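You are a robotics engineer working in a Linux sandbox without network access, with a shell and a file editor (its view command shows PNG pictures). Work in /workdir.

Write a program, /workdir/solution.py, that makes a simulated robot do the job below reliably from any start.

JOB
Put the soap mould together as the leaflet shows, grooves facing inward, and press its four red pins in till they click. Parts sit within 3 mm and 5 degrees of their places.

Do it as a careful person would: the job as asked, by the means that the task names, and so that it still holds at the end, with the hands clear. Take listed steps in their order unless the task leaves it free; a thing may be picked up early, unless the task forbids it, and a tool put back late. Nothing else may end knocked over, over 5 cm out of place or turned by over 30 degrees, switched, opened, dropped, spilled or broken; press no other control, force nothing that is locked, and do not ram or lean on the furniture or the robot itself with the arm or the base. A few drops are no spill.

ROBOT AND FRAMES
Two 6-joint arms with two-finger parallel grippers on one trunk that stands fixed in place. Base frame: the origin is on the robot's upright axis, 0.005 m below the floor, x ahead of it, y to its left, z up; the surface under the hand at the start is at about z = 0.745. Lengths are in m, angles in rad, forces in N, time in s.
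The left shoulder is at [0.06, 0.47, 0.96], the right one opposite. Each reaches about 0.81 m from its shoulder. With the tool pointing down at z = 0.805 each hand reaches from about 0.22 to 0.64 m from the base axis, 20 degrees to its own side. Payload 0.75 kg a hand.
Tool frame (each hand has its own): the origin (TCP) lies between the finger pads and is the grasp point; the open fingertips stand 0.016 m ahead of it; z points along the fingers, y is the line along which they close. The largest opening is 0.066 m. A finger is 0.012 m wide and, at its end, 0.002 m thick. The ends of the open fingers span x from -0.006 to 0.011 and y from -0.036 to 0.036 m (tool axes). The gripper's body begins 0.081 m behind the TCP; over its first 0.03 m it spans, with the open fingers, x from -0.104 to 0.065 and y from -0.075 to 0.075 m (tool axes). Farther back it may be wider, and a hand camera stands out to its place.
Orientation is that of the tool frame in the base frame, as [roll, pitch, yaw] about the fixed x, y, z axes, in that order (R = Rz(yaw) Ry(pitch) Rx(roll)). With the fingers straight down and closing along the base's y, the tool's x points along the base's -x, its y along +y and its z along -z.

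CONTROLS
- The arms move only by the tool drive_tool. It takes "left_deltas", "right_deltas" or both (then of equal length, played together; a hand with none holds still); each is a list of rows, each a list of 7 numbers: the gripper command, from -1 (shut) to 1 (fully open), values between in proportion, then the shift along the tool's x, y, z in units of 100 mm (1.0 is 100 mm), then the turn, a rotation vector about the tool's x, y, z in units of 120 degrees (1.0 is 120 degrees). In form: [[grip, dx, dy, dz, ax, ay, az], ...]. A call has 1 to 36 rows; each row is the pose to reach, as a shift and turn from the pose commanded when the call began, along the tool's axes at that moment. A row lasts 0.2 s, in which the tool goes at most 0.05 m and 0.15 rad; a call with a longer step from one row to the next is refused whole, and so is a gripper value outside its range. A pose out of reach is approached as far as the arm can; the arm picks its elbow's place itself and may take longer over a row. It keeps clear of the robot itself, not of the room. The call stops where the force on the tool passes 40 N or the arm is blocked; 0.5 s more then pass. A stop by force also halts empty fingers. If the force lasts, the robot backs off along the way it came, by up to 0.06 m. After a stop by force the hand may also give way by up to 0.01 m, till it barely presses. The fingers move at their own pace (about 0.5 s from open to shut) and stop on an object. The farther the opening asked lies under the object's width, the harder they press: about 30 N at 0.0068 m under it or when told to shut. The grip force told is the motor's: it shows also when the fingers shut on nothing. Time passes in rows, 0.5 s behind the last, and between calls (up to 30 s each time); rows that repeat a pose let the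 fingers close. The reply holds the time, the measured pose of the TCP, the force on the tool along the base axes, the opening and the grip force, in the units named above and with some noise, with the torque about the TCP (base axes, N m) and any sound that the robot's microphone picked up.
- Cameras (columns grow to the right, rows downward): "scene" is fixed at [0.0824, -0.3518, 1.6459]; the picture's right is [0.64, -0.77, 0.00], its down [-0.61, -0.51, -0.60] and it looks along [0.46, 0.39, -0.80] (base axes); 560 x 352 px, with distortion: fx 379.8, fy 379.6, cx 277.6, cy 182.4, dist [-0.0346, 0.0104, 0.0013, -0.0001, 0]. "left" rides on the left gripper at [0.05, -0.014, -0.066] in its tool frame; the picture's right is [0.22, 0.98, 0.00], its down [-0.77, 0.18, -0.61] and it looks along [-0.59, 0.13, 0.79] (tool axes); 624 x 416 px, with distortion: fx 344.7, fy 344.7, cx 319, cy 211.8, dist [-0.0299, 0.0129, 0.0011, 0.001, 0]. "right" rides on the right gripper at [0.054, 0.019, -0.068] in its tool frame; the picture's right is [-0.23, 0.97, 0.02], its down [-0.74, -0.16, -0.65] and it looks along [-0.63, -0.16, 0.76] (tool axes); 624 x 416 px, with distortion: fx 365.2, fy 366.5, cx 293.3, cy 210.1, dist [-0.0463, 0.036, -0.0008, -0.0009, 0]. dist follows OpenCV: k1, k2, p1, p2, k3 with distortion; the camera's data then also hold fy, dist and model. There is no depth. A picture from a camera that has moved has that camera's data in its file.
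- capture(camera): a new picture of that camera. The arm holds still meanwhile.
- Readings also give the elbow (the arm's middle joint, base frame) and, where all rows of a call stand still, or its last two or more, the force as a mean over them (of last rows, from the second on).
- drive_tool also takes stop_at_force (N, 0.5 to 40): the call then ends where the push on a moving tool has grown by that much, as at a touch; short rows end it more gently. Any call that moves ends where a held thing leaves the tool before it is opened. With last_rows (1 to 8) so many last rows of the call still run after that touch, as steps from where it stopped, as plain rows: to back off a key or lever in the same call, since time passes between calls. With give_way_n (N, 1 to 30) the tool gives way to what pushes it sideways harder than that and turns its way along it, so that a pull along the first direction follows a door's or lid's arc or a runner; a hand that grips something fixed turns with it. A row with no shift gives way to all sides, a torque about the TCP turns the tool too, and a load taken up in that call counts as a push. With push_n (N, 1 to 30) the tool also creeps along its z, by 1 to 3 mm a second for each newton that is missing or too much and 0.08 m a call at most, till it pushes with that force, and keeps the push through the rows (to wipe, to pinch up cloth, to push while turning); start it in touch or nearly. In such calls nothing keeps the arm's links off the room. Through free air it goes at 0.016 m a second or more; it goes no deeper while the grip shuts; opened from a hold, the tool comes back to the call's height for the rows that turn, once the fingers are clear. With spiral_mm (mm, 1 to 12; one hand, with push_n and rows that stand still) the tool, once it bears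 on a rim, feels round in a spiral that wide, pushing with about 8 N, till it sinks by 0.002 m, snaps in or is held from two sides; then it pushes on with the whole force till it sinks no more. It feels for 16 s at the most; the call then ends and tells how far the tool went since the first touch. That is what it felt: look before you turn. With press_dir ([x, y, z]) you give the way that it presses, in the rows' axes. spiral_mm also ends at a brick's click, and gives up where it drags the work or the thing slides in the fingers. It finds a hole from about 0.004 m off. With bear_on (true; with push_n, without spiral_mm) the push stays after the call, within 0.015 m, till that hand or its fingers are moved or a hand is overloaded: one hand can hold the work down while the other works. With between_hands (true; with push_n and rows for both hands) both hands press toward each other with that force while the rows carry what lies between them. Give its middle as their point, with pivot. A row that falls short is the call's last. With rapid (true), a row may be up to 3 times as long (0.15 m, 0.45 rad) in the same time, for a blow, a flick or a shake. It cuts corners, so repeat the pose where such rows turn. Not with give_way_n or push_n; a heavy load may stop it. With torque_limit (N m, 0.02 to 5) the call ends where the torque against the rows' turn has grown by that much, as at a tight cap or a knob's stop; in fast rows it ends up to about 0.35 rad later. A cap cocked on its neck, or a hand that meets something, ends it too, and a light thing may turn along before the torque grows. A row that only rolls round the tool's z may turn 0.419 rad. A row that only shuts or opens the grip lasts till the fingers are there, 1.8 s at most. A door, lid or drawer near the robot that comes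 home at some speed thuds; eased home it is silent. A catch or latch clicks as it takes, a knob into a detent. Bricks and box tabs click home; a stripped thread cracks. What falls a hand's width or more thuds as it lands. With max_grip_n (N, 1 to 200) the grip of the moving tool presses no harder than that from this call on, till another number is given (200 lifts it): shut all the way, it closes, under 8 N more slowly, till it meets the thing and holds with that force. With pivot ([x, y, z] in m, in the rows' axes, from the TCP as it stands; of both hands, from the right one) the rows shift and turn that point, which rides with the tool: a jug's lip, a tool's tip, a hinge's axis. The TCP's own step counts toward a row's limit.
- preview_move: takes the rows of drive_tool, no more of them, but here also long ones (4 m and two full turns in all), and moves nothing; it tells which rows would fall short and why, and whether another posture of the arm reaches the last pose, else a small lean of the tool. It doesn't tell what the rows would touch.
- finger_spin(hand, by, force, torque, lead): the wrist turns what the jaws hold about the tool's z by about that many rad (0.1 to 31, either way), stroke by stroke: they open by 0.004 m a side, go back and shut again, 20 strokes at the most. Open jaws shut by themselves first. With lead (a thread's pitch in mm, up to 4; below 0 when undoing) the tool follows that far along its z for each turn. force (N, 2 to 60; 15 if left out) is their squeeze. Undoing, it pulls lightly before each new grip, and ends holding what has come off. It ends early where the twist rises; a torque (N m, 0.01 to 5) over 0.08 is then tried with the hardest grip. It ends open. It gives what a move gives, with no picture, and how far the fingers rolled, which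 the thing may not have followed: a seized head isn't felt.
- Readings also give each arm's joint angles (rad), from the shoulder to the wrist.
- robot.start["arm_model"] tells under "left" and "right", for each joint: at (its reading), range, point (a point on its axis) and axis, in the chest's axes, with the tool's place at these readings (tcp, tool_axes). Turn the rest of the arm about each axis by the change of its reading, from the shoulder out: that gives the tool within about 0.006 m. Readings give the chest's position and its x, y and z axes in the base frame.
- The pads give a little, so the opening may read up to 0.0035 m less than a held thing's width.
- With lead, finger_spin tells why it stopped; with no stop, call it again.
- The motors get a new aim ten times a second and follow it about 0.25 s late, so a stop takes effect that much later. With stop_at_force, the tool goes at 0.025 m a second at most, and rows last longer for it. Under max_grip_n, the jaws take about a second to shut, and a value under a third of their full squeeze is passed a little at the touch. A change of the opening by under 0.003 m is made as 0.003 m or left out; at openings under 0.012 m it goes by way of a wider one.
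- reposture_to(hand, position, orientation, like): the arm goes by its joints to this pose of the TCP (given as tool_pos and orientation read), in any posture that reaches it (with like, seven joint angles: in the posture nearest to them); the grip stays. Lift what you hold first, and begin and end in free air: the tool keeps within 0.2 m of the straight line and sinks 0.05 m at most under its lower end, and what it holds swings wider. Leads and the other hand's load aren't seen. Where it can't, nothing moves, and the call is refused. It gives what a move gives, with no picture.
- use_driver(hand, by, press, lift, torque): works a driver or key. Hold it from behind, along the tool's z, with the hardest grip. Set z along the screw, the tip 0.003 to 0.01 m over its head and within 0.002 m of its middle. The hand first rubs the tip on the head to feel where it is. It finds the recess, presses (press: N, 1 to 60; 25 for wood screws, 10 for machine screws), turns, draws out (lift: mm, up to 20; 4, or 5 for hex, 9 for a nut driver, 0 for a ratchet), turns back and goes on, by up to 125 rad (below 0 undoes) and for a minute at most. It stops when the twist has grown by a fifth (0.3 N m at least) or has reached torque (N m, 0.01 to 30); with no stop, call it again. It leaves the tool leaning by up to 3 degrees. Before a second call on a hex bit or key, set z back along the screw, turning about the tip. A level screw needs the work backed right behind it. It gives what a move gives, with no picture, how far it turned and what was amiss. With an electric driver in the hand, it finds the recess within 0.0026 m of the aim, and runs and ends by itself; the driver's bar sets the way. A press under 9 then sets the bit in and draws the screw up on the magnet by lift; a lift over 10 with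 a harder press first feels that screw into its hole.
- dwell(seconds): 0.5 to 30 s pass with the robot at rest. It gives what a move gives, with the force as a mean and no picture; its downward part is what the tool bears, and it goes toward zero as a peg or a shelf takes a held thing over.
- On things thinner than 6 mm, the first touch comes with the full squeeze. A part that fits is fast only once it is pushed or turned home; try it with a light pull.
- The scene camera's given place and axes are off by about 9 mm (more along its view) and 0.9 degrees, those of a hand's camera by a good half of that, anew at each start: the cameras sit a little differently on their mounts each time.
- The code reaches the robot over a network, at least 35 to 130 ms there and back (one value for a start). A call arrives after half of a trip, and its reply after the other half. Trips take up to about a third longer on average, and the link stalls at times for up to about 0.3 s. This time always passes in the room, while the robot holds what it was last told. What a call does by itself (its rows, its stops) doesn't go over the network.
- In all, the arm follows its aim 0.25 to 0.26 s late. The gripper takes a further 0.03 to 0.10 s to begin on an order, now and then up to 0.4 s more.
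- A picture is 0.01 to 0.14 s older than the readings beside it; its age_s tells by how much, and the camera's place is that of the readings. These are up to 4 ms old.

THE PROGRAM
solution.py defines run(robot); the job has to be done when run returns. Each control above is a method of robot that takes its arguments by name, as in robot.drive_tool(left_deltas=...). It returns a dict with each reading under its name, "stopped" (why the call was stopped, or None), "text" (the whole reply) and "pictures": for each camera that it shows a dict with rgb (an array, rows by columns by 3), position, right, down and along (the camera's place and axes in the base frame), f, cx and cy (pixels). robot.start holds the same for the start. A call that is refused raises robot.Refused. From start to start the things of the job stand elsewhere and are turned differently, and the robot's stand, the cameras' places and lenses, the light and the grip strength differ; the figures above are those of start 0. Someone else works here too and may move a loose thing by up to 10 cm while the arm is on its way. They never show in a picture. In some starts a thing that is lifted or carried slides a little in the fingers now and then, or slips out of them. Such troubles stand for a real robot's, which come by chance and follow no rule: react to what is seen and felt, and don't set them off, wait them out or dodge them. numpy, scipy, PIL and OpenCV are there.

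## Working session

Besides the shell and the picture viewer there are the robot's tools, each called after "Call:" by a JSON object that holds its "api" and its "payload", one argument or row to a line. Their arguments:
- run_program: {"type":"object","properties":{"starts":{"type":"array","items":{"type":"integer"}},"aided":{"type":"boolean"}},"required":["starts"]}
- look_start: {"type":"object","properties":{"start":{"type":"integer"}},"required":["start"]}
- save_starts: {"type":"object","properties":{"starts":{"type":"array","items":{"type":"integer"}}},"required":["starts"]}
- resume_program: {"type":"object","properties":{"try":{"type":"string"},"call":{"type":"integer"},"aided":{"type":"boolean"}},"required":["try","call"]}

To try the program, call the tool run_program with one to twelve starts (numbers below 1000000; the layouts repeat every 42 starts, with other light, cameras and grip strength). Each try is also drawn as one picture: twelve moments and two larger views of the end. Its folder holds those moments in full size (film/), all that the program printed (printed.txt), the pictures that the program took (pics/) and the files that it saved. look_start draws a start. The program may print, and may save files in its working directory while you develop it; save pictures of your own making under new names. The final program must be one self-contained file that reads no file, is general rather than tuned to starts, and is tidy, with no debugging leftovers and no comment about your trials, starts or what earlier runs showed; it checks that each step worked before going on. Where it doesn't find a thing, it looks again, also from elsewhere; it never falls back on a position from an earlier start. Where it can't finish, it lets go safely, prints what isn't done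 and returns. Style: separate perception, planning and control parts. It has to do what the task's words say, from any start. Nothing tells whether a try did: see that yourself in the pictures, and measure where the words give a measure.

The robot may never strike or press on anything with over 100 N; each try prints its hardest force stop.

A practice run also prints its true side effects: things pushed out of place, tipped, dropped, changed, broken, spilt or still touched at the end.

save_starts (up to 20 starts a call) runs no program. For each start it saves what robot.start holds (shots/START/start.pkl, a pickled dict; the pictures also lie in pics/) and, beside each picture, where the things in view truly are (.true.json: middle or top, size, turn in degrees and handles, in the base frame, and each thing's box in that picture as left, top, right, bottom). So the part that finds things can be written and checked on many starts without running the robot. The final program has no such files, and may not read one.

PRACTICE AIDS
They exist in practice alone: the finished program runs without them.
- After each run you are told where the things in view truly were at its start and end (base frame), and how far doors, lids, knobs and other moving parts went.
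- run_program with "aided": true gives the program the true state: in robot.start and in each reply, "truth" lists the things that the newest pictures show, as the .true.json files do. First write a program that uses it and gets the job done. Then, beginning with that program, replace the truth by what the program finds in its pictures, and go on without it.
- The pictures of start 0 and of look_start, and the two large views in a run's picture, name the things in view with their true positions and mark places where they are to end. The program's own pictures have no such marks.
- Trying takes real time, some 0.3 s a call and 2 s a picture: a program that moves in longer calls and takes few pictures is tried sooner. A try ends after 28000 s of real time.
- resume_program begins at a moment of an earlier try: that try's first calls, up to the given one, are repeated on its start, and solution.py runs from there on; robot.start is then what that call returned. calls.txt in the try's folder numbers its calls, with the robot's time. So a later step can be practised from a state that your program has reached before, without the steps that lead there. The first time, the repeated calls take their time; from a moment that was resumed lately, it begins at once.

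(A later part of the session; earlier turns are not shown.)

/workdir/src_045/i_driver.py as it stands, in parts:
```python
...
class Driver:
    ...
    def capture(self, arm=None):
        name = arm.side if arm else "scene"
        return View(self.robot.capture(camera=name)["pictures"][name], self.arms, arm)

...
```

```bash
cd /workdir && cat src/i_*; cat tools/build.py; cat dev/act_inject.py
```

```text
# ==================================================================================================
# Control: driving the soft arms. A joint moves only once its command leads it by more than its
# play. Pure shifts are carried out precisely; turns are not, and very small ones are left out.
# ==================================================================================================

ROW_SHIFT, ROW_TURN = 0.1, 120 * DEG  # the units of drive_tool
LEAST_TURN = 0.011
FREE_PACE, LOADED_PACE, SLOW_PACE = (0.042, 0.13), (0.036, 0.12), (0.012, 0.06)  # most in one row
CREEPING_PACE = 0.003, 0.02
JOINT_GRAIN = np.array([0.6, 0.8, 1.0, 1.2, 1.2, 1.2]) * 1e-3  # the least motion that shows
SAG = np.array([0, -10, 5, 2, -5, 0]) * 1e-3  # the lead that bears the arm's weight
PLAY = np.array([4.2, 27.5, 6.3, 2.3, 2.3, 3.0]) * 1e-3  # the shoulder's is per metre of reach
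STIFFNESS = np.array([90, 290, 200, 55, 75, 40])  # N m per rad
EASE = np.array([0.6, 0.85, 0.5, 0, 0, 0])  # the share of its play by which an idle joint may be led
DOUBT = 0.006  # how far the record of a joint's command may be out
DRAG_DOWN, WALL_WEIGHT = 2.3, 0.9  # N, as they show at the wrist


def read_joints(reading, side):
    """Joint angles that agree with the tool's reading and, where that is coarse, with their own."""
    tcp = frame(Rotation.from_euler("xyz", reading[f"{side}_orientation"]).as_matrix(),
                np.subtract(reading[f"{side}_tool_pos"], SHOULDER[side]))
    joints = solve_joints(tcp)
    misfit = np.copysign(np.delete(reading[f"{side}_joint angles"], 2), joints) - joints
    slopes = (solve_joints(nudge(tcp, 1e-6 * np.eye(6)[3:])) - joints) / 1e-6
    return joints + np.linalg.solve(slopes @ slopes.T + np.eye(3), slopes @ misfit) @ slopes


def play(joints):
    return PLAY * [1, length(link_frames(joints)[3][:2, 3]), 1, 1, 1, 1]


def gauge(pose, tolerances):
    """Turns twists into multiples of some tolerances along and about a pose's axes, in mm and mrad."""
    return np.kron(np.eye(2), pose[:3, :3].T) / np.array(tolerances)[:, None] / MM


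def within_reach(arm, tools):
    """Whether the arm can take these poses, at a pinch."""
    return joint_margin(arm.solve(tools)) > min(joint_margin(arm.joints) - 0.02, -0.08)


class Driver:
    """Turns joint paths into rows for drive_tool, and keeps the arms' models up to date."""

    def __init__(self, robot):
        self.robot, self.arms = robot, []
        for side in SIDES:
            tool = shift(*SHOULDER[side]) @ link_frames(read_joints(robot.start, side))[-1]
            picture = robot.capture(camera=side)["pictures"][side]
            self.arms.append(Arm(side, inverse(tool) @ camera_pose(picture), picture))
        self.push, self.clicks = {}, 0
        self.take_in(robot.start)
        self.command = {arm: arm.joints - SAG for arm in self.arms}
        self.jaws = {arm: FULL_OPENING for arm in self.arms}
        self.drift = {}  # by how much the record has been amended, for an arm that is hemmed in

    def take_in(self, reading):
        self.reading = {key: value for key, value in reading.items() if key != "pictures"}  #DBG
        self.clicks += any(sound in reading.get("text", "") for sound in ("snap", "click"))
        for arm in self.arms:
            arm.joints, arm.opening = read_joints(reading, arm.side), reading[f"{arm.side}_opening"]
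            wrist = apply(arm.tool(), [0, 0, -WRIST_TO_TCP])
            wrench = np.r_[reading[f"{arm.side}_ft_force"], reading[f"{arm.side}_wrist_torque"]]
            torque = -arm.jacobian(wrist)[:, 1] @ wrench
            self.push[arm] = torque / length(wrist[:2] - arm.mount[:2, 3]) - DRAG_DOWN
            if arm.load:
                arm.load.pose = arm.tool() @ arm.hold
                self.push[arm] += WALL_WEIGHT * ("wall" in arm.load.kind)

    def capture(self, arm=None):
        name = arm.side if arm else "scene"
        return View(self.robot.capture(camera=name)["pictures"][name], self.arms, arm)

    def send(self, arm, commands, **options):
        """Plays joint commands, one to a row; tells whether all of them ran."""
        start, stopped = arm.joints, False
        for first in range(0, len(commands), 36):
            origin = link_frames(self.command[arm] + SAG)[-1]
            poses = link_frames(np.array(commands[first:first + 36]) + SAG)[-1]
            rows = offset(inverse(origin) @ poses, np.eye(4))
            for row, previous in zip(rows, [np.zeros(6), *rows]):
                if length(row[3:] - previous[3:]) < LEAST_TURN:
                    row[3:] = previous[3:]
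            grip = np.full(len(rows), np.clip(2 * self.jaws[arm] / FULL_OPENING - 1, -1, 1))
            deltas = np.c_[grip, rows[:, :3] / ROW_SHIFT, rows[:, 3:] / ROW_TURN]
            try:
                reply = self.robot.drive_tool(**{f"{arm.side}_deltas": deltas.tolist()}, **options)
            except self.robot.Refused as refusal:
                raise Setback(f"the {arm.side} arm refused a move") from refusal
            self.take_in(reply)
            self.command[arm] = solve_joints(origin @ nudge(np.eye(4), rows[-1])) - SAG
            if stopped := bool(reply["stopped"]):
                break
        if stopped:
            self.command[arm] = arm.joints - SAG
        elif self.push[arm] < 1.5:
            self.reckon_command(arm, start, [*commands[:-1], self.command[arm]])
        for hand in self.arms:
            if hand.load and hand.opening < EMPTY_OPENING:
                raise Setback(f"the {hand.load.kind} slipped out of the {hand.side} hand")
        return not stopped

    def reckon_command(self, arm, start, commands):
        """Renews the record of the command from where the joints are and which way they came."""
        expected, width, motion = start, play(arm.joints), arm.joints - start
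        for command in commands:
            expected = np.clip(expected, command - width, command + width)
        unforeseen = (expected == start) & (np.abs(motion) > 2.5 * JOINT_GRAIN)
        lead = np.where(unforeseen, np.sign(motion) * width, commands[-1] - expected)
        amendment = arm.joints + lead - commands[-1]
        if arm in self.drift:
            amendment = np.clip(self.drift[arm] + amendment, -DOUBT, DOUBT) - self.drift[arm]
            self.drift[arm] += amendment
        self.command[arm] = commands[-1] + amendment

    def hem_in(self, arm, hemmed=True):
        """Notes whether the tool may be held back by what it touches, so that trims don't wind it up."""
        if hemmed:
            self.drift.setdefault(arm, np.zeros(6))
        else:
            self.drift.pop(arm, None)

    def rows(self, arm, commands, pace):
        """Thins a path of joint commands out to as few rows as the pace allows."""
        commands = joint_path([self.command[arm], *commands], 0.008)
        poses = link_frames(commands)[-1]
        steps = offset(poses[1:], poses[:-1])
        time = np.r_[0, np.cumsum((length(steps.reshape(-1, 2, 3)) / pace).max(1))]
        count = int(time[-1]) + 1
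        return [*commands[np.searchsorted(time, np.arange(1, count) * time[-1] / count)], commands[-1]]

    def transit(self, arm, way):
        self.hem_in(arm, False)
        rows = self.rows(arm, way[1:], LOADED_PACE if arm.load else FREE_PACE)
        if not self.send(arm, rows + rows[-1:]) or travel(arm.joints, way[-1]) > 0.25:
            raise Setback(f"the {arm.side} arm was stopped on its way")

    def glide(self, arm, goal, pace=SLOW_PACE, **options):
        """Takes up the joints' play, then moves the tool along a straight line."""
        twist = offset(goal, arm.tool())
        count = int(max(length(twist[:3]) / pace[0], length(twist[3:]) / pace[1])) + 1
        path = nudge(arm.tool(), np.linspace(0, twist, count + 1)[1:])
        if not within_reach(arm, path).all():
            raise Setback(f"the {arm.side} arm cannot reach that far")
        commands, reached = [self.command[arm]], arm.joints
        for joints in arm.solve(path):
            moving = np.abs(joints - reached) > JOINT_GRAIN
            lead = np.sign(joints - reached) * play(joints)
            for aim in (reached, joints) if len(commands) == 1 else (joints,):
                commands.append(np.where(moving, aim + lead, commands[-1]))
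            reached = np.where(moving, joints, reached)
        return self.send(arm, joint_path(commands, 0.14)[1:], **options)

    def best_shift(self, arm, slopes, wanted, guess):
        """The pure shift of the command that does most of what is wanted, and what it leaves undone."""
        joints_per_shift = np.linalg.inv(arm.jacobian(arm.tool()[:3, 3]))[:, :3]
        widths = np.outer((0.8, 1.15), play(arm.joints))[:, None]
        slack = np.clip(self.command[arm] - arm.joints, -play(arm.joints), play(arm.joints))
        present = self.command[arm] - arm.joints + slack * (widths / play(arm.joints) - 1)
        for reach, step in ((0.008, 0.0008), (0.0012, 0.0002)):
            shifts = guess + grid(*[span(reach, step)] * 3)
            leads = present + shifts @ joints_per_shift.T
            left = wanted - (leads - np.clip(leads, -widths, widths)) @ slopes.T
            shrug = np.maximum(widths - leads, 0)[0, :, 1]  # the shoulder is best kept ready to sink
            best = np.argmin((left ** 2).sum(2).mean(0) + length(shifts) / 0.04 + shrug / 0.012)
            guess = shifts[best]
        return guess, left[:, best].mean(0)

    def best_command(self, arm, slopes, wanted):
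        """The command that does what is wanted with the fewest joints, reversed as little as may be."""
        present, width, options = self.command[arm] - arm.joints, play(arm.joints), []
        for used in grid(*[(0, 1)] * 6):
            columns = slopes * used
            change = np.linalg.solve(columns.T @ columns + np.eye(6) / 0.1 ** 2, columns.T @ wanted)
            scatter = 0.3 * JOINT_GRAIN ** 2 + (0.08 * (np.sign(change) * width - present)) ** 2
            cost = np.sum((columns @ change - wanted) ** 2) + (columns ** 2 @ scatter).sum()
            options.append((cost, change))
        change = min(options, key=lambda option: option[0])[1]
        at_ease = np.clip(present, -EASE * width, EASE * width)
        return arm.joints + np.where(change != 0, change + np.sign(change) * width, at_ease)

    def trim(self, arm, point, twist, weights):
        """Makes up a small twist about a point that rides with the tool, if it can by a pure shift."""
        slopes, wanted = weights @ arm.jacobian(point), weights @ twist
        step, left = self.best_shift(arm, slopes, wanted, twist[:3])
        if np.abs(left).max() < 0.9:
            note("   shift", step / MM, left)  #DBG
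            return self.shift_by(arm, step)
        command = self.best_command(arm, slopes, wanted)
        poses = link_frames(np.array([self.command[arm], command]))[-1]
        rows = self.rows(arm, [command], FREE_PACE)
        if length(offset(*poses)[3:]) < 1.5 * LEAST_TURN:  # so go by a detour within the shoulder's play
            detour = 1.5 * np.copysign(play(arm.joints), arm.joints - command) * np.eye(6)[1]
            rows = [command + detour, command]
        note("   turn", (command - self.command[arm]) * 1e3, len(rows))  #DBG
        return self.send(arm, rows)

    def inch(self, arm, point, way, weights):
        """Moves a point that rides with the tool a short way, by a pure shift."""
        step, _ = self.best_shift(arm, weights @ arm.jacobian(point), weights[:, :3] @ way, way)
        note("   shift", step / MM, _)  #DBG
        return self.shift_by(arm, step)

    def shift_by(self, arm, step):
        steps = np.linspace(0, step, int(length(step) / 0.005) + 2)[1:]
        pose = link_frames(self.command[arm] + SAG)[-1]
        return self.send(arm, solve_joints(shift(*steps.T) @ pose) - SAG)

    def settle(self, arm, riding, goal, tolerances, tries):
        """Trims a frame that rides with the tool to a goal; tells whether it came near enough."""
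        weights = gauge(goal, tolerances)
        for attempt in range(tries + 1):
            pose, patience = arm.tool() @ riding, 1 + 0.5 * attempt / tries
            twist = offset(goal, pose)
            note("  settle", gauge(goal, np.ones(6)) @ twist, self.push[arm])  #DBG
            if np.abs(weights @ twist).max() < patience:
                return True
            if attempt < tries:
                self.trim(arm, pose[:3, 3], twist, weights / patience)
        return False

    def press(self, arm, point, aim, force):
        """Shifts a point that rides with the tool to an aim, where it is to bear down with a force."""
        slopes = arm.jacobian(point)[:3]
        bend = -force * slopes[2] / STIFFNESS
        lead = bend + np.clip(bend / 0.004, -1, 1) * play(arm.joints)
        return self.shift_by(arm, aim - point + slopes @ (arm.joints + lead - self.command[arm]))

    def drag(self, arm, goal):
        """Commands a pose, however far the tool trails it."""
        return self.send(arm, self.rows(arm, [arm.solve(goal)], CREEPING_PACE))

    def set_jaws(self, arm, opening, rows=2):
        self.jaws[arm] = opening
        self.send(arm, [self.command[arm]] * rows)
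"""build.py final | [resume=ck.pkl] [action=file.py]"""
import sys,glob,re
src='\n\n'.join(open(f).read() for f in sorted(glob.glob('/workdir/src/[a-z]_*.py')))
if 'final' in sys.argv:
    src=''.join(l for l in src.splitlines(True) if '#DBG' not in l)
else:
    o=dict(a.split('=') for a in sys.argv[1:]);o={k:v if k=='stop' else glob.glob('/workdir/'+v)[0] for k,v in o.items()};print(o)
    src+=f'''

import sys;sys.path.insert(0,'/workdir/dev');import harness
from harness import note,checkpoint,keep
cv2.setNumThreads(1)
_run=run
def run(robot):harness.main(robot,globals(),_run,**{o!r})
'''
compile(src,'solution.py','exec')
open('/workdir/solution.py','w').write(src);print(len(src.splitlines()),'lines')
import ast,builtins,dis,types
tree=ast.parse(src);g={}
if 'final' in sys.argv:exec(compile(src,'s','exec'),g)
else:exec(compile(src.split('\nimport sys;')[0],'s','exec'),g);g.update(dict.fromkeys('note checkpoint keep harness _run sys'.split()))
def walk(c):
    for i in dis.get_instructions(c):
        if i.opname=='LOAD_GLOBAL' and i.argval not in g and not hasattr(builtins,i.argval):print('UNDEFINED',i.argval,c.co_name)
    for k in c.co_consts:
        if isinstance(k,types.CodeType):walk(k)
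walk(compile(src,'s','exec'))
N=list(ast.walk(tree))
defined={n.attr for n in N if isinstance(n,ast.Attribute) and isinstance(n.ctx,ast.Store)}|{n.name for n in N if isinstance(n,ast.FunctionDef)}|{n.target.id for n in N if isinstance(n,ast.AnnAssign)}|{'softness'}
for n in N:
    if isinstance(n,ast.Attribute) and ast.unparse(n.value).split('.')[-1] in('self','bench','driver','skills','arm','part','pin','view','step') and n.attr not in defined:print('NO ATTR',ast.unparse(n),n.lineno)
used={n.id for n in N if isinstance(n,ast.Name) and isinstance(n.ctx,ast.Load)}|{n.attr for n in N if isinstance(n,ast.Attribute) and isinstance(n.ctx,ast.Load)}
un=[k for k in list(g)+list(defined) if k not in used and not k.startswith('_') and k not in('run','sys')]
if un:print('UNUSED',sorted(set(un)))
# dev only: lets chosen parts fall by opening the jaws, to exercise the recovery
def act(job):
    bench,skills,driver=job.bench,job.skills,job.driver
    rng=np.random.default_rng(int(abs(bench.arms[0].picture['f'])*1e3))
    plan={rng.choice(['long wall','short wall']):int(rng.integers(2)),rng.choice(['long divider','short divider']):int(rng.integers(2))}
    if rng.random()<.6:plan['pin']=int(rng.integers(4))
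    note('TEXT inject plan',plan)
    state={'transit':False}
    def drop(arm):
        part=arm.load;note('TEXT INJECT',part.kind,part.middle/MM)
        arm.load=None;driver.set_jaws(arm,arm.opening+.016,rows=2);arm.load=part;driver.set_jaws(arm,0,rows=4)
    pick,transit=Skills.pick,Driver.transit
    def new_pick(self,arm,part,grasp):
        pick(self,arm,part,grasp)
        if plan.get(part.kind)==sum(p.kind==part.kind for p in bench.mould):
            del plan[part.kind]
            if rng.random()<.55:drop(arm)
            else:state['transit']=True
    def new_transit(self,arm,way):
        if state['transit'] and arm.load:
            state['transit']=False
            path=joint_path(way,.02);n=max(2,int(len(path)*min(rng.uniform(.2,1.4),1)))
            transit(self,arm,path[:n]);drop(arm)
        transit(self,arm,way)
    Skills.pick,Driver.transit=new_pick,new_transit
    job.work()
```

```bash
cd /workdir && cmp solution.py tmp/solution_045.py && diff -r src src_045 && echo same; cat src/c_*
```

```text
same
# ==================================================================================================
# Models: the kit. Measures are in mm; all of them scale together by a factor that is measured.
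# A flat part has x along it, z up and its origin under its middle; a wall's grooves face +y.
# A pin has its origin at its point and z toward its head.
# ==================================================================================================

BOARD, LINER = (287.4, 222.3, 16.75), (212.0, 148.6, 3.9)
CORNER_X, CORNER_Y = 114.0, 82.3  # the pins' holes
WALL_THICKNESS, WALL_HEIGHT = 15.3, 41.8
NOTCH_WIDTH, NOTCH_DEPTH = 17.15, 21.5
NOTCH_PLAY, LINER_PLAY = 0.9, 0.35  # from its place, how far a wall may shift in a notch or to the liner
GROOVE_WIDTH, GROOVE_DEPTH = 4.4, 3.83
LONG_GROOVES, SHORT_GROOVES = (-64.5, -21.5, 21.5, 64.5), (-25.4, 25.4)
DIVIDER_THICKNESS, DIVIDER_HEIGHT, SLOT_WIDTH, SLOT_DEPTH = 3.0, 36.9, 3.6, 19.3
PIN_LENGTH, PIN_RADIUS, HEAD_LENGTH, HEAD_RADIUS = 70.0, 3.55, 18.3, 9.55
RIM, LAP, SHAFT = BOARD[2] + WALL_HEIGHT, WALL_HEIGHT - NOTCH_DEPTH, PIN_LENGTH - HEAD_LENGTH
HEAD_MIDDLE = SHAFT + HEAD_LENGTH / 2
PIN_SLOPE = (HEAD_RADIUS - PIN_RADIUS) / SHAFT  # of a pin that lies flat
PIN_RIMS = ((1.8, 0.0, "steel", -90, -20),  # radius, z, material, how the faces below and above it slope
            (9.2, 52.0, "red", -90, 0), (9.55, 67.0, "red", 0, 45), (6.6, 70.0, "red", 45, 90))
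BLOCK, HOLDER = (172.3, 34.3, 32.0), (176.3, 95.6, 18.6)
HOLDER_FLOOR = 8.8
LEAFLET, LEAFLET_LEAN = (460.0, 30.0, 350.0), 33 * DEG  # generous: it is only to be kept clear of

# The colours by which edges are told; the block is darker, but shows against its own shadow.
COLOURS = {"mat": (95, 140, 105), "wall": (230, 170, 105), "board": (185, 128, 90),
           "white": (235, 235, 232), "blue": (95, 160, 215), "red": (220, 50, 60),
           "steel": (190, 185, 180), "block": (235, 175, 135), "holder": (80, 60, 52),
           "hole": (45, 30, 20)}
MATERIAL = {name: index for index, name in enumerate(COLOURS)}
UNPAINTED = -1


def edge_samples(points, tangents, weight, paint=UNPAINTED):
    """Rows of point, tangent, weight, and the material that is known to lie on the left."""
    rows = np.empty((len(points), 8))
    rows[:, :3], rows[:, 3:6], rows[:, 6], rows[:, 7] = points * MM, tangents, weight, paint
    return rows


def circle(count):
    """Radial and tangential unit vectors round the z axis."""
    spokes = turn("z", np.arange(count) * 2 * np.pi / count)
    return spokes[:, :3, 0], spokes[:, :3, 1]


class Shape:
    """A rigid shape: boxes that fill it, and sample points on its edges."""
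    softness = 0.0  # how blurred its edges look

    def __init__(self):
        self.boxes = np.empty((0, 2, 3))
        self.materials = np.empty(0, int)
        self.samples = np.empty((0, 8))

    @property
    def material(self):
        return list(COLOURS)[self.materials[0]]

    def outline(self, eye):
        """The edge samples that may show from this point of view."""
        return self.samples

    def add_box(self, low, high, material):
        self.boxes = np.concatenate([self.boxes, np.array([[low, high]]) * MM])
        self.materials = np.append(self.materials, MATERIAL[material])
        self.low, self.high = self.boxes[:, 0].min(0), self.boxes[:, 1].max(0)

    def add_edge(self, start, end, weight, trim):
        size, along = length(end - start), unit(end - start)
        trim = min(trim, size / 2)
        count = max(1, round((size - 2 * trim) / (1.2 if size < 6 else 2 if size < 20 else 4)))
        places = trim + (np.arange(count) + 0.5) / count * (size - 2 * trim)
        self.samples = np.r_[self.samples, edge_samples(start + np.outer(places, along), along, weight)]

    def add_holes(self, centres, radius):
        radial, tangent = circle(14)
        rims = [edge_samples(c + radius * radial, tangent, 1.5, MATERIAL["hole"]) for c in centres]
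        self.samples = np.vstack([self.samples, *rims])
        return self

    def add_solid(self, size, material, cuts=(), floor=0.0, trim=1.0, top=1.0, foot=0.3, upright=1.0):
        """A block less some box-shaped cuts; top, foot and upright weigh its kinds of edges."""
        low = np.array([-size[0] / 2, -size[1] / 2, floor])
        bounds = np.clip(np.reshape([(low, low + size), *cuts], (-1, 3)), low, low + size)
        planes = [np.unique(column) for column in bounds.T]
        middles = np.stack(np.meshgrid(*[(p[1:] + p[:-1]) / 2 for p in planes], indexing="ij"), -1)
        filled = np.ones(middles.shape[:3], bool)
        for cut_low, cut_high in cuts:
            filled &= ~((middles > cut_low) & (middles < cut_high)).all(-1)
        for i, layer in enumerate(filled):
            j, k = np.nonzero(layer)
            self.add_box((planes[0][i], planes[1][j.min()], planes[2][k.min()]),
                         (planes[0][i + 1], planes[1][j.max() + 1], planes[2][k.max() + 1]), material)
        for axis in range(3):
            cells = np.moveaxis(np.pad(filled, 1), axis, 2).astype(int)
            convex = cells[1:, 1:] + cells[:-1, 1:] + cells[1:, :-1] + cells[:-1, :-1] == 1
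            ends = np.argwhere(np.diff(convex, axis=2))
            ends = np.insert(ends[:, :2], axis, ends[:, 2], axis=1)
            for start, end in np.stack([planes[k][ends[:, k]] for k in range(3)], -1).reshape(-1, 2, 3):
                weight = upright if axis == 2 else foot if start[2] == floor else top
                if weight:
                    self.add_edge(start, end, weight, trim)
        return self


class PinShape(Shape):
    """A round pin, whose outline depends on the point of view."""
    softness = 0.8 * MM

    def __init__(self):
        super().__init__()
        head = 0.95 * HEAD_RADIUS
        self.add_box((-PIN_RADIUS, -PIN_RADIUS, 0), (PIN_RADIUS, PIN_RADIUS, SHAFT), "steel")
        self.add_box((-head, -head, SHAFT), (head, head, PIN_LENGTH), "red")

    def outline(self, eye):
        eye, up = eye / MM, np.array([0, 0, 1.0])
        facing, rows = unit(eye * [1, 1, 0]), []
        for sign in (-1, 1):
            aside = sign * np.cross(up, facing)
            shaft = PIN_RADIUS * aside + np.outer(np.arange(6, SHAFT - 1, 1.5), up)
            clear = length(np.cross(HEAD_MIDDLE * up - shaft, unit(eye - shaft))) > 1.3 * HEAD_RADIUS
            rows.append(edge_samples(shaft[clear], sign * up, 0.5, MATERIAL["steel"]))
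            flank = HEAD_RADIUS * aside + np.outer(np.arange(SHAFT + 2, PIN_LENGTH - 3.5, 1.2), up)
            rows.append(edge_samples(flank, sign * up, 1.0, MATERIAL["red"]))
        for radius, height, material, *slopes in PIN_RIMS:
            radial, tangent = circle(int(8 + 3.4 * radius))
            rim = radius * radial + height * up
            lower, upper = (((np.cos(slope) * radial + np.sin(slope) * up) * (eye - rim)).sum(1) > 0
                            for slope in np.radians(slopes))
            shows = (lower != upper) & ((height > SHAFT + 2) | (radial @ facing > -0.9))
            way = np.where(upper, 1, -1)[shows, None]
            rows.append(edge_samples(rim[shows], way * tangent[shows], 1.0, MATERIAL[material]))
        return np.vstack(rows)


def wall_shape(size, corner, grooves, notch_up):
    cuts = [((x - GROOVE_WIDTH / 2, WALL_THICKNESS / 2 - GROOVE_DEPTH, -1),
             (x + GROOVE_WIDTH / 2, 99, 99)) for x in grooves]
    bottom, top = (WALL_HEIGHT - NOTCH_DEPTH, 99) if notch_up else (-1, NOTCH_DEPTH)
    cuts += [((x - NOTCH_WIDTH / 2, -99, bottom), (x + NOTCH_WIDTH / 2, 99, top))
             for x in (-corner, corner)]
    shape = Shape().add_solid((size, WALL_THICKNESS, WALL_HEIGHT), "wall", cuts)
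    return shape.add_holes(grid((-corner, corner), [0], [bottom if notch_up else WALL_HEIGHT]), 4.3)


def divider_shape(size, material, slots, slots_up):
    bottom, top = (DIVIDER_HEIGHT - SLOT_DEPTH, 99) if slots_up else (-1, SLOT_DEPTH)
    cuts = [((x - SLOT_WIDTH / 2, -99, bottom), (x + SLOT_WIDTH / 2, 99, top)) for x in slots]
    return Shape().add_solid((size, DIVIDER_THICKNESS, DIVIDER_HEIGHT), material, cuts)


SHAPES = {
    "base": Shape().add_solid(BOARD, "board", trim=8, top=0.6, foot=0.25, upright=0)
                   .add_solid(LINER, "white", floor=BOARD[2], trim=3, foot=0, upright=0)
                   .add_holes(grid((-CORNER_X, CORNER_X), (-CORNER_Y, CORNER_Y), [BOARD[2]]), 4.0),
    "long wall": wall_shape(270.0, CORNER_X, LONG_GROOVES, True),
    "short wall": wall_shape(206.5, CORNER_Y, SHORT_GROOVES, False),
    "long divider": divider_shape(218.2, "white", LONG_GROOVES, True),
    "short divider": divider_shape(154.9, "blue", SHORT_GROOVES, False),
    "pin": PinShape(),
    "block": Shape().add_solid(BLOCK, "block", trim=4, foot=0.6, upright=0.8)
                    .add_holes(grid(LONG_GROOVES, [0], [BLOCK[2]]), 4.15),
    "holder": Shape().add_solid(HOLDER, "holder", trim=4, top=0.5, foot=0.15, upright=0),
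    "leaflet": Shape().add_solid(LEAFLET, "white", top=0, foot=0, upright=0),
}


def seat(x, y, z, degrees=0):
    return shift(x * MM, y * MM, z * MM) @ turn("z", degrees * DEG)


# Where the parts belong on the base, in the leaflet's order. The base's +y points away from the robot.
SEATS = {
    "long wall": [seat(0, CORNER_Y, BOARD[2], 180), seat(0, -CORNER_Y, BOARD[2])],
    "short wall": [seat(CORNER_X, 0, BOARD[2], 90), seat(-CORNER_X, 0, BOARD[2], -90)],
    "pin": [seat(x, y, RIM - SHAFT) for y in (CORNER_Y, -CORNER_Y) for x in (-CORNER_X, CORNER_X)],
    "long divider": [seat(0, y, RIM - DIVIDER_HEIGHT) for y in SHORT_GROOVES[::-1]],
    "short divider": [seat(x, 0, RIM - DIVIDER_HEIGHT, 90) for x in LONG_GROOVES],
}
# The heights over its seat at which each kind has to slip into, or past, the parts of another kind.
GATES = {
    "long wall": ((LINER[2], "base"),),
    "short wall": ((WALL_HEIGHT, "long wall"), (LAP, "long wall"), (LINER[2], "base")),
    "pin": ((SHAFT, "short wall"),),
    "long divider": ((DIVIDER_HEIGHT, "short wall"),),
    "short divider": ((DIVIDER_HEIGHT, "long wall"), (DIVIDER_HEIGHT - SLOT_DEPTH, "long divider")),
}


class Part:
    """One thing on the table, where it is believed to be."""

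    def __init__(self, kind, pose, scale, seat=None, askew=False):
        self.kind, self.pose, self.scale = kind, pose, scale
        self.askew = askew  # whether it may be leaning on something
        self.seat = seat  # its index in SEATS once it is in the mould
        self.checked = False  # whether it has been seen to sit there properly
        self.quality = 1.0  # of the fit by which it was found
        self.pushes = []  # that were meant to make it drop home: on which part, and which way

    @property
    def shape(self):
        return SHAPES[self.kind]

    @property
    def size(self):
        return (self.shape.high - self.shape.low) * self.scale

    @property
    def middle(self):
        return apply(self.pose, [0, 0, self.size[2] / 2])

    @property
    def top(self):
        return apply(self.pose, [0, 0, self.size[2]])

    @property
    def corners(self):
        return apply(self.pose, grid(*zip(self.shape.low, self.shape.high)) * self.scale)

    @property
    def marks(self):
        """The points, in its own frame, by which its place is judged: the leading ones, then its top."""
        x, _, z = self.size
        ends = [[0, 0, 0]] if self.kind == "pin" else [[-x / 2, 0, 0], [x / 2, 0, 0]]
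        return np.array(ends + [[0, 0, z]])

    def balls(self):
        """Balls (x, y, z, radius) that roughly fill the part, in its own frame."""
        x, y, z = self.size
        if self.kind == "pin":
            shaft = [[0, 0, h, PIN_RADIUS] for h in range(3, 52, 8)]
            head = [0, 0, HEAD_MIDDLE, HEAD_RADIUS]
            return np.array(shaft + [head]) * MM * self.scale
        radius = min(y, z) / 2
        rows = [np.linspace(radius, side - radius, int((side - 2 * radius) / 0.014 + 1.9))
                for side in (x, y, z)]
        return grid(*rows, [radius]) - [x / 2, y / 2, 0, 0]

    def gap_to(self, other):
        balls = self.balls()
        return (other.distance(apply(self.pose, balls[:, :3])) - balls[:, 3]).min()

    def overhangs(self, other):
        centres = apply(inverse(other.pose) @ self.pose, self.balls()[:, :3])
        return (np.abs(centres[:, :2]) < other.size[:2] / 2).all(1).any()

    def distance(self, points):
        """Signed distance of points from the part, leaving out its notches and grooves."""
        local = apply(inverse(self.pose), points) / self.scale
        shape = self.shape
        boxes = shape.boxes if len(shape.boxes) <= 2 else [(shape.low, shape.high)]
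        return np.minimum.reduce([box_distance(local, *box) for box in boxes]) * self.scale


class Bench:
    """The robot's arms, the table and the things on it."""

    def __init__(self, arms, table):
        self.arms, self.table = arms, table
        self.base, self.parts = None, []
        self.homes = {}  # the base and the block as they stood before they were moved
        self.outline = np.empty((0, 2))  # of the table's top
        self.fence = np.array([0.2, -0.98, 0]), 0.62  # a wary guess at the room's wall, till it is seen
        self.setbacks, self.dice = 0, np.random.default_rng(0)

    def other(self, arm):
        return self.arms[arm is self.arms[0]]

    @property
    def mould(self):
        return [self.base] + [part for part in self.parts if part.seat is not None]

    @property
    def resting(self):
        return [part for part in self.parts if all(part is not arm.load for arm in self.arms)]

    @property
    def loose(self):
        return [part for part in self.resting if part.seat is None and part.kind not in ("base", "leaflet")]

    @property
    def strays(self):
        """The loose parts that lie on the base, in the way."""
        return [part for part in self.loose if part.kind in SEATS and part.overhangs(self.base)]

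    @property
    def open_seats(self):
        taken = [(part.kind, part.seat) for part in self.parts if part.checked]
        return [(kind, k) for kind in SEATS for k in range(len(SEATS[kind])) if (kind, k) not in taken]

    @property
    def due_seats(self):
        """The open seats whose turn it is."""
        return [seat for seat in self.open_seats if seat[0] == self.open_seats[0][0]]

    def whim(self, count):
        """Random costs, growing with the setbacks in a row, so that a plan that failed isn't repeated."""
        return self.setbacks * self.dice.random(count)

    def inset(self, point):
        """How far a point lies inside the table's outline."""
        return cv2.pointPolygonTest(self.outline, (float(point[0]), float(point[1])), True)

    def insets(self, part, poses):
        """How far a part would lie inside the table's outline in each of some poses."""
        return np.array([min(map(self.inset, marks)) for marks in apply(poses, part.marks)])

    def seat_pose(self, kind, index):
        local = SEATS[kind][index]
        return self.base.pose @ frame(local[:3, :3], local[:3, 3] * self.base.scale)

    def misses(self, part):
        """How far a seated part's marks are off their places, along the seat's axes."""
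        return apply(inverse(self.seat_pose(part.kind, part.seat)) @ part.pose, part.marks) - part.marks

    def sits(self, part):
        """Whether a seated part is near enough its place; all but bare long walls are held in it if down."""
        bare = part.kind == "long wall" and self.is_free(part)
        limits = (5, 5, 2.4) if not bare else (2.2, 3.6, 2.4) if part.checked else (1.6, 2.6, 2.4)
        misses = self.misses(part) / MM
        return (np.c_[np.abs(misses[:, :2]), misses[:, 2]] < limits).all()

    def covers(self, kind):
        """The seated parts that lock those of a kind in, or out."""
        return [part for part in self.mould[1:] if any(mate == kind for _, mate in GATES[part.kind])]

    def is_free(self, part):
        """Whether a seated part could be taken out again."""
        return not self.covers(part.kind) and part.kind != "pin"

    def judge(self, part):
        """Counts a part that has been measured in its seat as done, as yet to be pushed, or as loose."""
        note("PLACED", part.kind, part.seat, self.sits(part), self.misses(part) / MM)  #DBG
        if part.kind == "pin":
            *aside, height = self.misses(part)[0] / MM
            stays = length(aside) < 5
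            part.checked = stays and height < (2.5 if part.checked else 1.0)
        else:
            part.checked = self.sits(part) or not self.is_free(part)
            lodged = (np.abs(self.misses(part)) < np.array([14, 16, LAP + 7]) * MM).all()
            stays = part.checked or lodged and part.kind == "short wall"
        part.seat = part.seat if stays else None

    def crossings(self, kind, index, gate):
        """Where a seat meets the parts at one of its gates: the points as they should be and as they are."""
        seat, (height, mate_kind), pairs = self.seat_pose(kind, index), gate, []
        if mate_kind == "base":
            reach = np.abs(SEATS[kind][index][:3, 0]) @ LINER / 2
            return np.array([apply(seat, grid((-reach, reach), [0], [height]) * MM * self.base.scale)] * 2)
        for mate in self.mould[1:]:
            home = self.seat_pose(mate.kind, mate.seat)
            along, across, up = apply(inverse(home) @ seat, [0, 0, height * MM * mate.scale])
            if mate.kind == mate_kind and (kind != "pin" or abs(across) < 0.01):
                pairs.append([apply(pose, [along, 0, up]) for pose in (home, mate.pose)])
        return np.swapaxes(pairs, 0, 1)

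    def berth(self, kind, index, gate):
        """A seat's pose, moved with the parts that it meets at one of its gates."""
        points = self.crossings(kind, index, gate)[..., :2]
        (proper, actual), lines = points.mean(1), (points[:, -1] - points[:, 0]) @ [1, 1j]
        motion = shift(*actual) @ turn("z", np.angle(lines[1] * lines[0].conj())) @ shift(*-proper)
        return motion @ self.seat_pose(kind, index)

    def clearance(self, centres, radii, ignore=(), table=True):
        """How far each set of balls stays from the furniture and the resting things."""
        gaps = np.minimum(centres[..., 2] - self.table if table else 1.0, box_distance(centres, *PLATFORM))
        gaps = np.minimum(gaps, self.fence[1] - centres @ self.fence[0])
        for part in self.resting:
            if part not in ignore:
                low, high = part.corners.min(0) - 0.08, part.corners.max(0) + 0.08
                near = (centres[..., 2] < high[2]) & (centres[..., 0] > low[0])
                near &= (centres[..., 1] > low[1]) & (centres[..., 1] < high[1])
                gaps[near] = np.minimum(gaps[near], part.distance(centres[near]))
        return (gaps - radii).min(-1)
```

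```bash
cd /workdir && cat dev/harness.py; cat tmp/m.py; ls runs/045_start38/pics | sed -n '1,2000p' | awk -F_ '$1>1150 && $1<1180' | tr '\n' ' '
```

```text
import numpy as np,cv2,pickle,os,sys,time,json,glob,traceback,io
G=None;LOG=None;STATE={'call':0,'time':0,'truth':None}
def fmt(x):
    if isinstance(x,(float,np.floating)):return f'{x:.3f}'
    if isinstance(x,np.ndarray):return '['+' '.join(f'{v:.1f}' for v in x.ravel())+']'
    return str(x)
def note(*a):
    s=f"{STATE['call']:4d} {STATE['time']:6.1f} "+' '.join(fmt(x) for x in a)
    if LOG:LOG.write(s+'\n');LOG.flush()
    else:print(s)
def draw(view,parts,scene=None,zoom=1,mask=False):
    im=cv2.resize(view.rgb[:,:,::-1],None,fx=zoom,fy=zoom,interpolation=cv2.INTER_CUBIC).copy()
    for t in G['trace_all']([view],parts,scene or parts,3):
        w=t.match(1.)[1]
        for p,a,b in zip(t.origin,w,t.weight):
            if b>0:cv2.circle(im,(int((p[0]+.5)*zoom*16-8),int((p[1]+.5)*zoom*16-8)),14,(0,255,0) if a>.3*b else(255,0,255),-1,16,4)
    if mask:cv2.drawContours(im,[c*zoom for c in cv2.findContours(view.hidden,cv2.RETR_LIST,1)[0]],-1,(0,255,255))
    return im
class P(pickle.Pickler):
    def persistent_id(s,o):
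        if isinstance(o,Recorder):return 'robot'
        if isinstance(o,type) and o.__module__==G['__name__'] and G.get(o.__name__) is o:return o.__name__
class U(pickle.Unpickler):
    def persistent_load(s,n):return STATE.get('robot') if n=='robot' else G[n]
def dump(o,f):
    with open(f,'wb') as h:P(h).dump(o)
def undump(f):return U(open(f,'rb')).load()
def checkpoint(job,name):
    if LOG:note('CHECKPOINT',name);dump(job,f"ck_{STATE['call']:04d}_{name.replace(' ','_')}.pkl")
def keep(name,*o):
    if LOG:dump(o,f"k_{STATE['call']:04d}_{name.replace(' ','_')}.pkl")
class Recorder:
    def __init__(s,robot):s.robot=robot;s.start=robot.start;s.Refused=robot.Refused;s.f=open('rec.pkl','wb');s.put('start',{},robot.start)
    def put(s,n,kw,r):
        r=dict(r);r['pictures']={c:{k:v for k,v in p.items() if k!='rgb'} for c,p in r.get('pictures',{}).items()}
        pickle.dump((STATE['call'],n,kw,r),s.f);s.f.flush()
    def __getattr__(s,n):
        def call(**kw):
            try:r=getattr(s.robot,n)(**kw)
            except Exception as e:note('REFUSED',e);raise
            STATE['call']+=1;STATE['time']=r.get('time',STATE['time']);STATE['truth']=r.get('truth');s.put(n,kw,r)
            if n!='capture':
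                ex=[l for l in r['text'].split('\n') if not l.startswith(('time','left_','right_','chest')) and 'joints allow' not in l and 'so far' not in l]
                if ex or r['stopped']:note('TEXT',r['stopped'],ex)
            return r
        return call
STOP=99
def main(robot,g,run,resume=None,action=None,stop=99):
    global G,LOG,STOP
    STOP=int(stop)
    G=g;LOG=open('notes.txt','w');t=time.process_time();t0=time.time()
    if resume:STATE['call']=int(os.path.basename(resume).split('_')[1])
    R=STATE['robot']=Recorder(robot)
    try:
        if resume:
            note('RESUME',resume);job=undump(resume)
            if action:exec(compile(open(action).read(),action,'exec'),G);G['act'](job)
            else:job.work()
        elif action:exec(compile(open(action).read(),action,'exec'),G);G['act'](G['Job'](R))
        else:run(R)
    except Exception:note('CRASH',traceback.format_exc());print(traceback.format_exc()[-600:])
    finally:note('END cpu',time.process_time()-t,'real',time.time()-t0)
def records(d):
    f=open(d+'/rec.pkl','rb');out=[]
    try:
        while 1:out.append(pickle.load(f))
    except EOFError:return out
def gdesc(part,g):
    P=g.poses;tip=P[:3,3]+.016*P[:3,2]
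    if part.kind=='pin':return f"h{tip[2]*1e3:.0f} a{np.degrees(np.arccos(-P[2,2])):.0f}{'u' if P[2,0]>0 else 'd'}"
    return f"x{tip[0]*1e3:.0f} z{tip[2]*1e3:.0f} t{np.degrees(np.arctan2(-P[0,2],-P[2,2])):.0f}{'u' if P[2,0]>0 else 'd'}"+(' flat' if abs(P[2,1])>.5 else '')
def rdesc(s):return f"{s.cost:.1f} {s.part.kind} {s.action} {s.arm.side[0].upper()} "+(str(s.target) if s.action=='fit' else fmt(s.target[:3,3]*1e3) if s.action=='put down' else gdesc(s.part,s.target))+(' at '+fmt(s.part.middle[:2]*1e3) if s.action=='pick' else '')
import sys,glob,os,cv2,numpy as np
d,a,b=sys.argv[1],int(sys.argv[2]),int(sys.argv[3]);cols=int(sys.argv[4]) if len(sys.argv)>4 else 4
F=sorted((int(os.path.basename(f).split('_')[0]),f) for f in glob.glob(f'runs/{d}/pics/*.png'))
F=[(c,f) for c,f in F if a<=c<=b][:20];w=1600//cols;h=w*2//3;ims=[]
for c,f in F:
    im=cv2.resize(cv2.imread(f),(w,h),interpolation=cv2.INTER_AREA);cv2.putText(im,os.path.basename(f)[:-4],(4,20),0,.6,(0,255,255),2);ims.append(im)
while len(ims)%cols:ims.append(ims[0]*0)
cv2.imwrite('tmp/a.png',np.vstack([np.hstack(ims[i:i+cols]) for i in range(0,len(ims),cols)]))
1156_left.json 1156_left.png 1157_right.json 1157_right.png 1159_right.json 1159_right.png 1161_right.json 1161_right.png 1170_left.json 1170_left.png 1171_right.json 1171_right.png 1174_left.json 1174_left.png 1176_left.json 1176_left.png 1178_left.json 1178_left.png 
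```

```bash
cd /workdir && cat > solution.py <<'E'
def run(robot):
    print({k:v for k,v in robot.start.items() if k.startswith('right')})
    for c in ('scene','right','left'):
        r=robot.capture(camera=c)
E
```

```text
(no output)
```

Call:
{"api": "resume_program", "payload": {
  "try": "045_start38",
  "call": 1110,
  "aided": true
}}

```text
start 38: the program ran to its end; ended at 1543 s after 3 calls; force stops 1, the hardest at 43 N; side effects: sm cross3 is still touched; picture: runs/046_start38/film.png
truly, at the start (base frame, m): long mould wall middle [0.467, 0.332, 0.756], turned 8.0 degrees; short mould wall middle [0.39, 0.424, 0.756], turned 14.0 degrees; long mould wall middle [0.403, 0.38, 0.756], turned 6.0 degrees; short mould wall middle [0.341, 0.463, 0.756], turned -176.0 degrees; long divider middle [0.413, -0.084, 0.762], turned 176.0 degrees; long divider middle [0.412, -0.111, 0.762], turned 176.0 degrees; short divider middle [0.41, -0.139, 0.762], turned 176.0 degrees; short divider middle [0.408, -0.167, 0.762], turned 176.0 degrees; short divider middle [0.406, -0.195, 0.762], turned 176.0 degrees; short divider middle [0.404, -0.222, 0.762], turned 176.0 degrees; locking pin middle [0.281, 0.314, 0.742], turned 123.0 degrees; locking pin middle [0.216, 0.259, 0.742], turned 76.0 degrees; locking pin middle [0.263, -0.07, 0.742], turned 135.0 degrees; locking pin middle [0.266, -0.146, 0.742], turned -11.0 degrees; divider holder middle [0.409, -0.153, 0.744], turned -94.0 degrees; mould base middle [0.397, 0.124, 0.746], turned -87.0 degrees
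truly, at the end (base frame, m): long mould wall middle [0.478, 0.127, 0.772], turned 93.0 degrees; short mould wall middle [0.393, 0.234, 0.772], turned -177.0 degrees; long mould wall middle [0.318, 0.12, 0.772], turned -87.0 degrees; short mould wall middle [0.404, 0.014, 0.772], turned 3.0 degrees; long divider middle [0.423, 0.125, 0.775], turned 93.0 degrees; long divider middle [0.374, 0.122, 0.775], turned -87.0 degrees; short divider middle [0.402, 0.061, 0.775], turned -177.0 degrees; short divider middle [0.396, 0.186, 0.775], turned -177.0 degrees; short divider middle [0.398, 0.144, 0.775], turned 3.0 degrees; short divider middle [0.402, -0.223, 0.83], turned 176.0 degrees; locking pin middle [0.472, 0.238, 0.776], turned -143.0 degrees; locking pin middle [0.483, 0.018, 0.777], turned -46.0 degrees; locking pin middle [0.324, 0.01, 0.776], turned -75.0 degrees; mould base middle [0.398, 0.124, 0.746], turned -87.0 degrees; divider holder middle [0.409, -0.152, 0.744], turned -95.0 degrees; pin block middle [0.243, 0.115, 0.751], turned -85.0 degrees
{'right_tool_pos': [0.3433, -0.2035, 0.8448], 'right_orientation': [-3.122, 0.667, -3.117], 'right_ft_force': [-1.1, -0.4, -4.9], 'right_wrist_torque': [0.13, -0.01, 0.05], 'right_opening': 0.0018, 'right_gripper_force': 25.5, 'right_joint angles': [1.031, 0.232, 0.0, 2.246, -1.152, 0.623, 1.974], 'right_elbow': [0.1249, -0.3609, 1.2381], "right joints allow a turn about the tool's z of": [1.047, -4.887]}
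```

Call:
{"api": "resume_program", "payload": {
  "try": "045_start38",
  "call": 1112,
  "aided": true
}}

```text
start 38: the program ran to its end; ended at 1553 s after 3 calls; force stops 0; side effects: sm cross3 is still touched; picture: runs/047_start38/film.png
truly, at the start (base frame, m): long mould wall middle [0.467, 0.332, 0.756], turned 8.0 degrees; short mould wall middle [0.39, 0.424, 0.756], turned 14.0 degrees; long mould wall middle [0.403, 0.38, 0.756], turned 6.0 degrees; short mould wall middle [0.341, 0.463, 0.756], turned -176.0 degrees; long divider middle [0.413, -0.084, 0.762], turned 176.0 degrees; long divider middle [0.412, -0.111, 0.762], turned 176.0 degrees; short divider middle [0.41, -0.139, 0.762], turned 176.0 degrees; short divider middle [0.408, -0.167, 0.762], turned 176.0 degrees; short divider middle [0.406, -0.195, 0.762], turned 176.0 degrees; short divider middle [0.404, -0.222, 0.762], turned 176.0 degrees; locking pin middle [0.281, 0.314, 0.742], turned 123.0 degrees; locking pin middle [0.216, 0.259, 0.742], turned 76.0 degrees; locking pin middle [0.263, -0.07, 0.742], turned 135.0 degrees; locking pin middle [0.266, -0.146, 0.742], turned -11.0 degrees; divider holder middle [0.409, -0.153, 0.744], turned -94.0 degrees; mould base middle [0.397, 0.124, 0.746], turned -87.0 degrees
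truly, at the end (base frame, m): long mould wall middle [0.478, 0.129, 0.772], turned 93.0 degrees; short mould wall middle [0.393, 0.235, 0.772], turned -177.0 degrees; long mould wall middle [0.318, 0.121, 0.772], turned -87.0 degrees; short mould wall middle [0.404, 0.015, 0.772], turned 3.0 degrees; long divider middle [0.423, 0.125, 0.775], turned 93.0 degrees; long divider middle [0.374, 0.123, 0.775], turned -87.0 degrees; short divider middle [0.402, 0.062, 0.775], turned -177.0 degrees; short divider middle [0.395, 0.187, 0.775], turned -177.0 degrees; short divider middle [0.398, 0.145, 0.775], turned 3.0 degrees; short divider middle [0.38, -0.011, 0.836], turned 90.0 degrees; locking pin middle [0.472, 0.238, 0.776], turned -143.0 degrees; locking pin middle [0.313, 0.231, 0.777], turned -76.0 degrees; locking pin middle [0.483, 0.018, 0.777], turned -46.0 degrees; locking pin middle [0.324, 0.01, 0.776], turned -75.0 degrees; mould base middle [0.398, 0.124, 0.746], turned -87.0 degrees; divider holder middle [0.408, -0.145, 0.744], turned -90.0 degrees
{'right_tool_pos': [0.3742, 0.0014, 0.9027], 'right_orientation': [-3.089, 0.512, -1.487], 'right_ft_force': [-7.6, -9.7, -0.4], 'right_wrist_torque': [-0.23, -0.19, -0.07], 'right_opening': 0.0018, 'right_gripper_force': 25.5, 'right_joint angles': [0.874, 0.546, 0.0, 1.395, 0.426, 0.833, -0.998], 'right_elbow': [0.1929, -0.3109, 1.1851], "right joints allow a turn about the tool's z of": [4.014, -1.92]}
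```

Call:
{"api": "resume_program", "payload": {
  "try": "045_start38",
  "call": 1111,
  "aided": true
}}

```text
start 38: the program ran to its end; ended at 1549 s after 3 calls; force stops 0; side effects: sm cross3 is still touched; picture: runs/048_start38/film.png
truly, at the start (base frame, m): long mould wall middle [0.467, 0.332, 0.756], turned 8.0 degrees; short mould wall middle [0.39, 0.424, 0.756], turned 14.0 degrees; long mould wall middle [0.403, 0.38, 0.756], turned 6.0 degrees; short mould wall middle [0.341, 0.463, 0.756], turned -176.0 degrees; long divider middle [0.413, -0.084, 0.762], turned 176.0 degrees; long divider middle [0.412, -0.111, 0.762], turned 176.0 degrees; short divider middle [0.41, -0.139, 0.762], turned 176.0 degrees; short divider middle [0.408, -0.167, 0.762], turned 176.0 degrees; short divider middle [0.406, -0.195, 0.762], turned 176.0 degrees; short divider middle [0.404, -0.222, 0.762], turned 176.0 degrees; locking pin middle [0.281, 0.314, 0.742], turned 123.0 degrees; locking pin middle [0.216, 0.259, 0.742], turned 76.0 degrees; locking pin middle [0.263, -0.07, 0.742], turned 135.0 degrees; locking pin middle [0.266, -0.146, 0.742], turned -11.0 degrees; divider holder middle [0.409, -0.153, 0.744], turned -94.0 degrees; mould base middle [0.397, 0.124, 0.746], turned -87.0 degrees
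truly, at the end (base frame, m): long mould wall middle [0.478, 0.127, 0.772], turned 93.0 degrees; short mould wall middle [0.393, 0.234, 0.772], turned -177.0 degrees; long mould wall middle [0.318, 0.12, 0.772], turned -87.0 degrees; short mould wall middle [0.404, 0.014, 0.772], turned 3.0 degrees; long divider middle [0.423, 0.125, 0.775], turned 93.0 degrees; long divider middle [0.374, 0.122, 0.775], turned -87.0 degrees; short divider middle [0.402, 0.061, 0.775], turned -177.0 degrees; short divider middle [0.396, 0.186, 0.775], turned -177.0 degrees; short divider middle [0.398, 0.144, 0.775], turned 3.0 degrees; short divider middle [0.402, -0.223, 0.83], turned 176.0 degrees; locking pin middle [0.472, 0.238, 0.776], turned -143.0 degrees; locking pin middle [0.313, 0.231, 0.777], turned -76.0 degrees; locking pin middle [0.483, 0.018, 0.777], turned -46.0 degrees; locking pin middle [0.324, 0.01, 0.776], turned -75.0 degrees; divider holder middle [0.409, -0.152, 0.744], turned -95.0 degrees; pin block middle [0.243, 0.115, 0.751], turned -85.0 degrees
{'right_tool_pos': [0.3432, -0.2036, 0.8449], 'right_orientation': [-3.122, 0.667, -3.119], 'right_ft_force': [-1.0, -0.3, -5.0], 'right_wrist_torque': [0.13, -0.01, 0.06], 'right_opening': 0.0018, 'right_gripper_force': 25.5, 'right_joint angles': [1.031, 0.232, 0.0, 2.246, -1.15, 0.623, 1.972], 'right_elbow': [0.1249, -0.3609, 1.2381]}
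```

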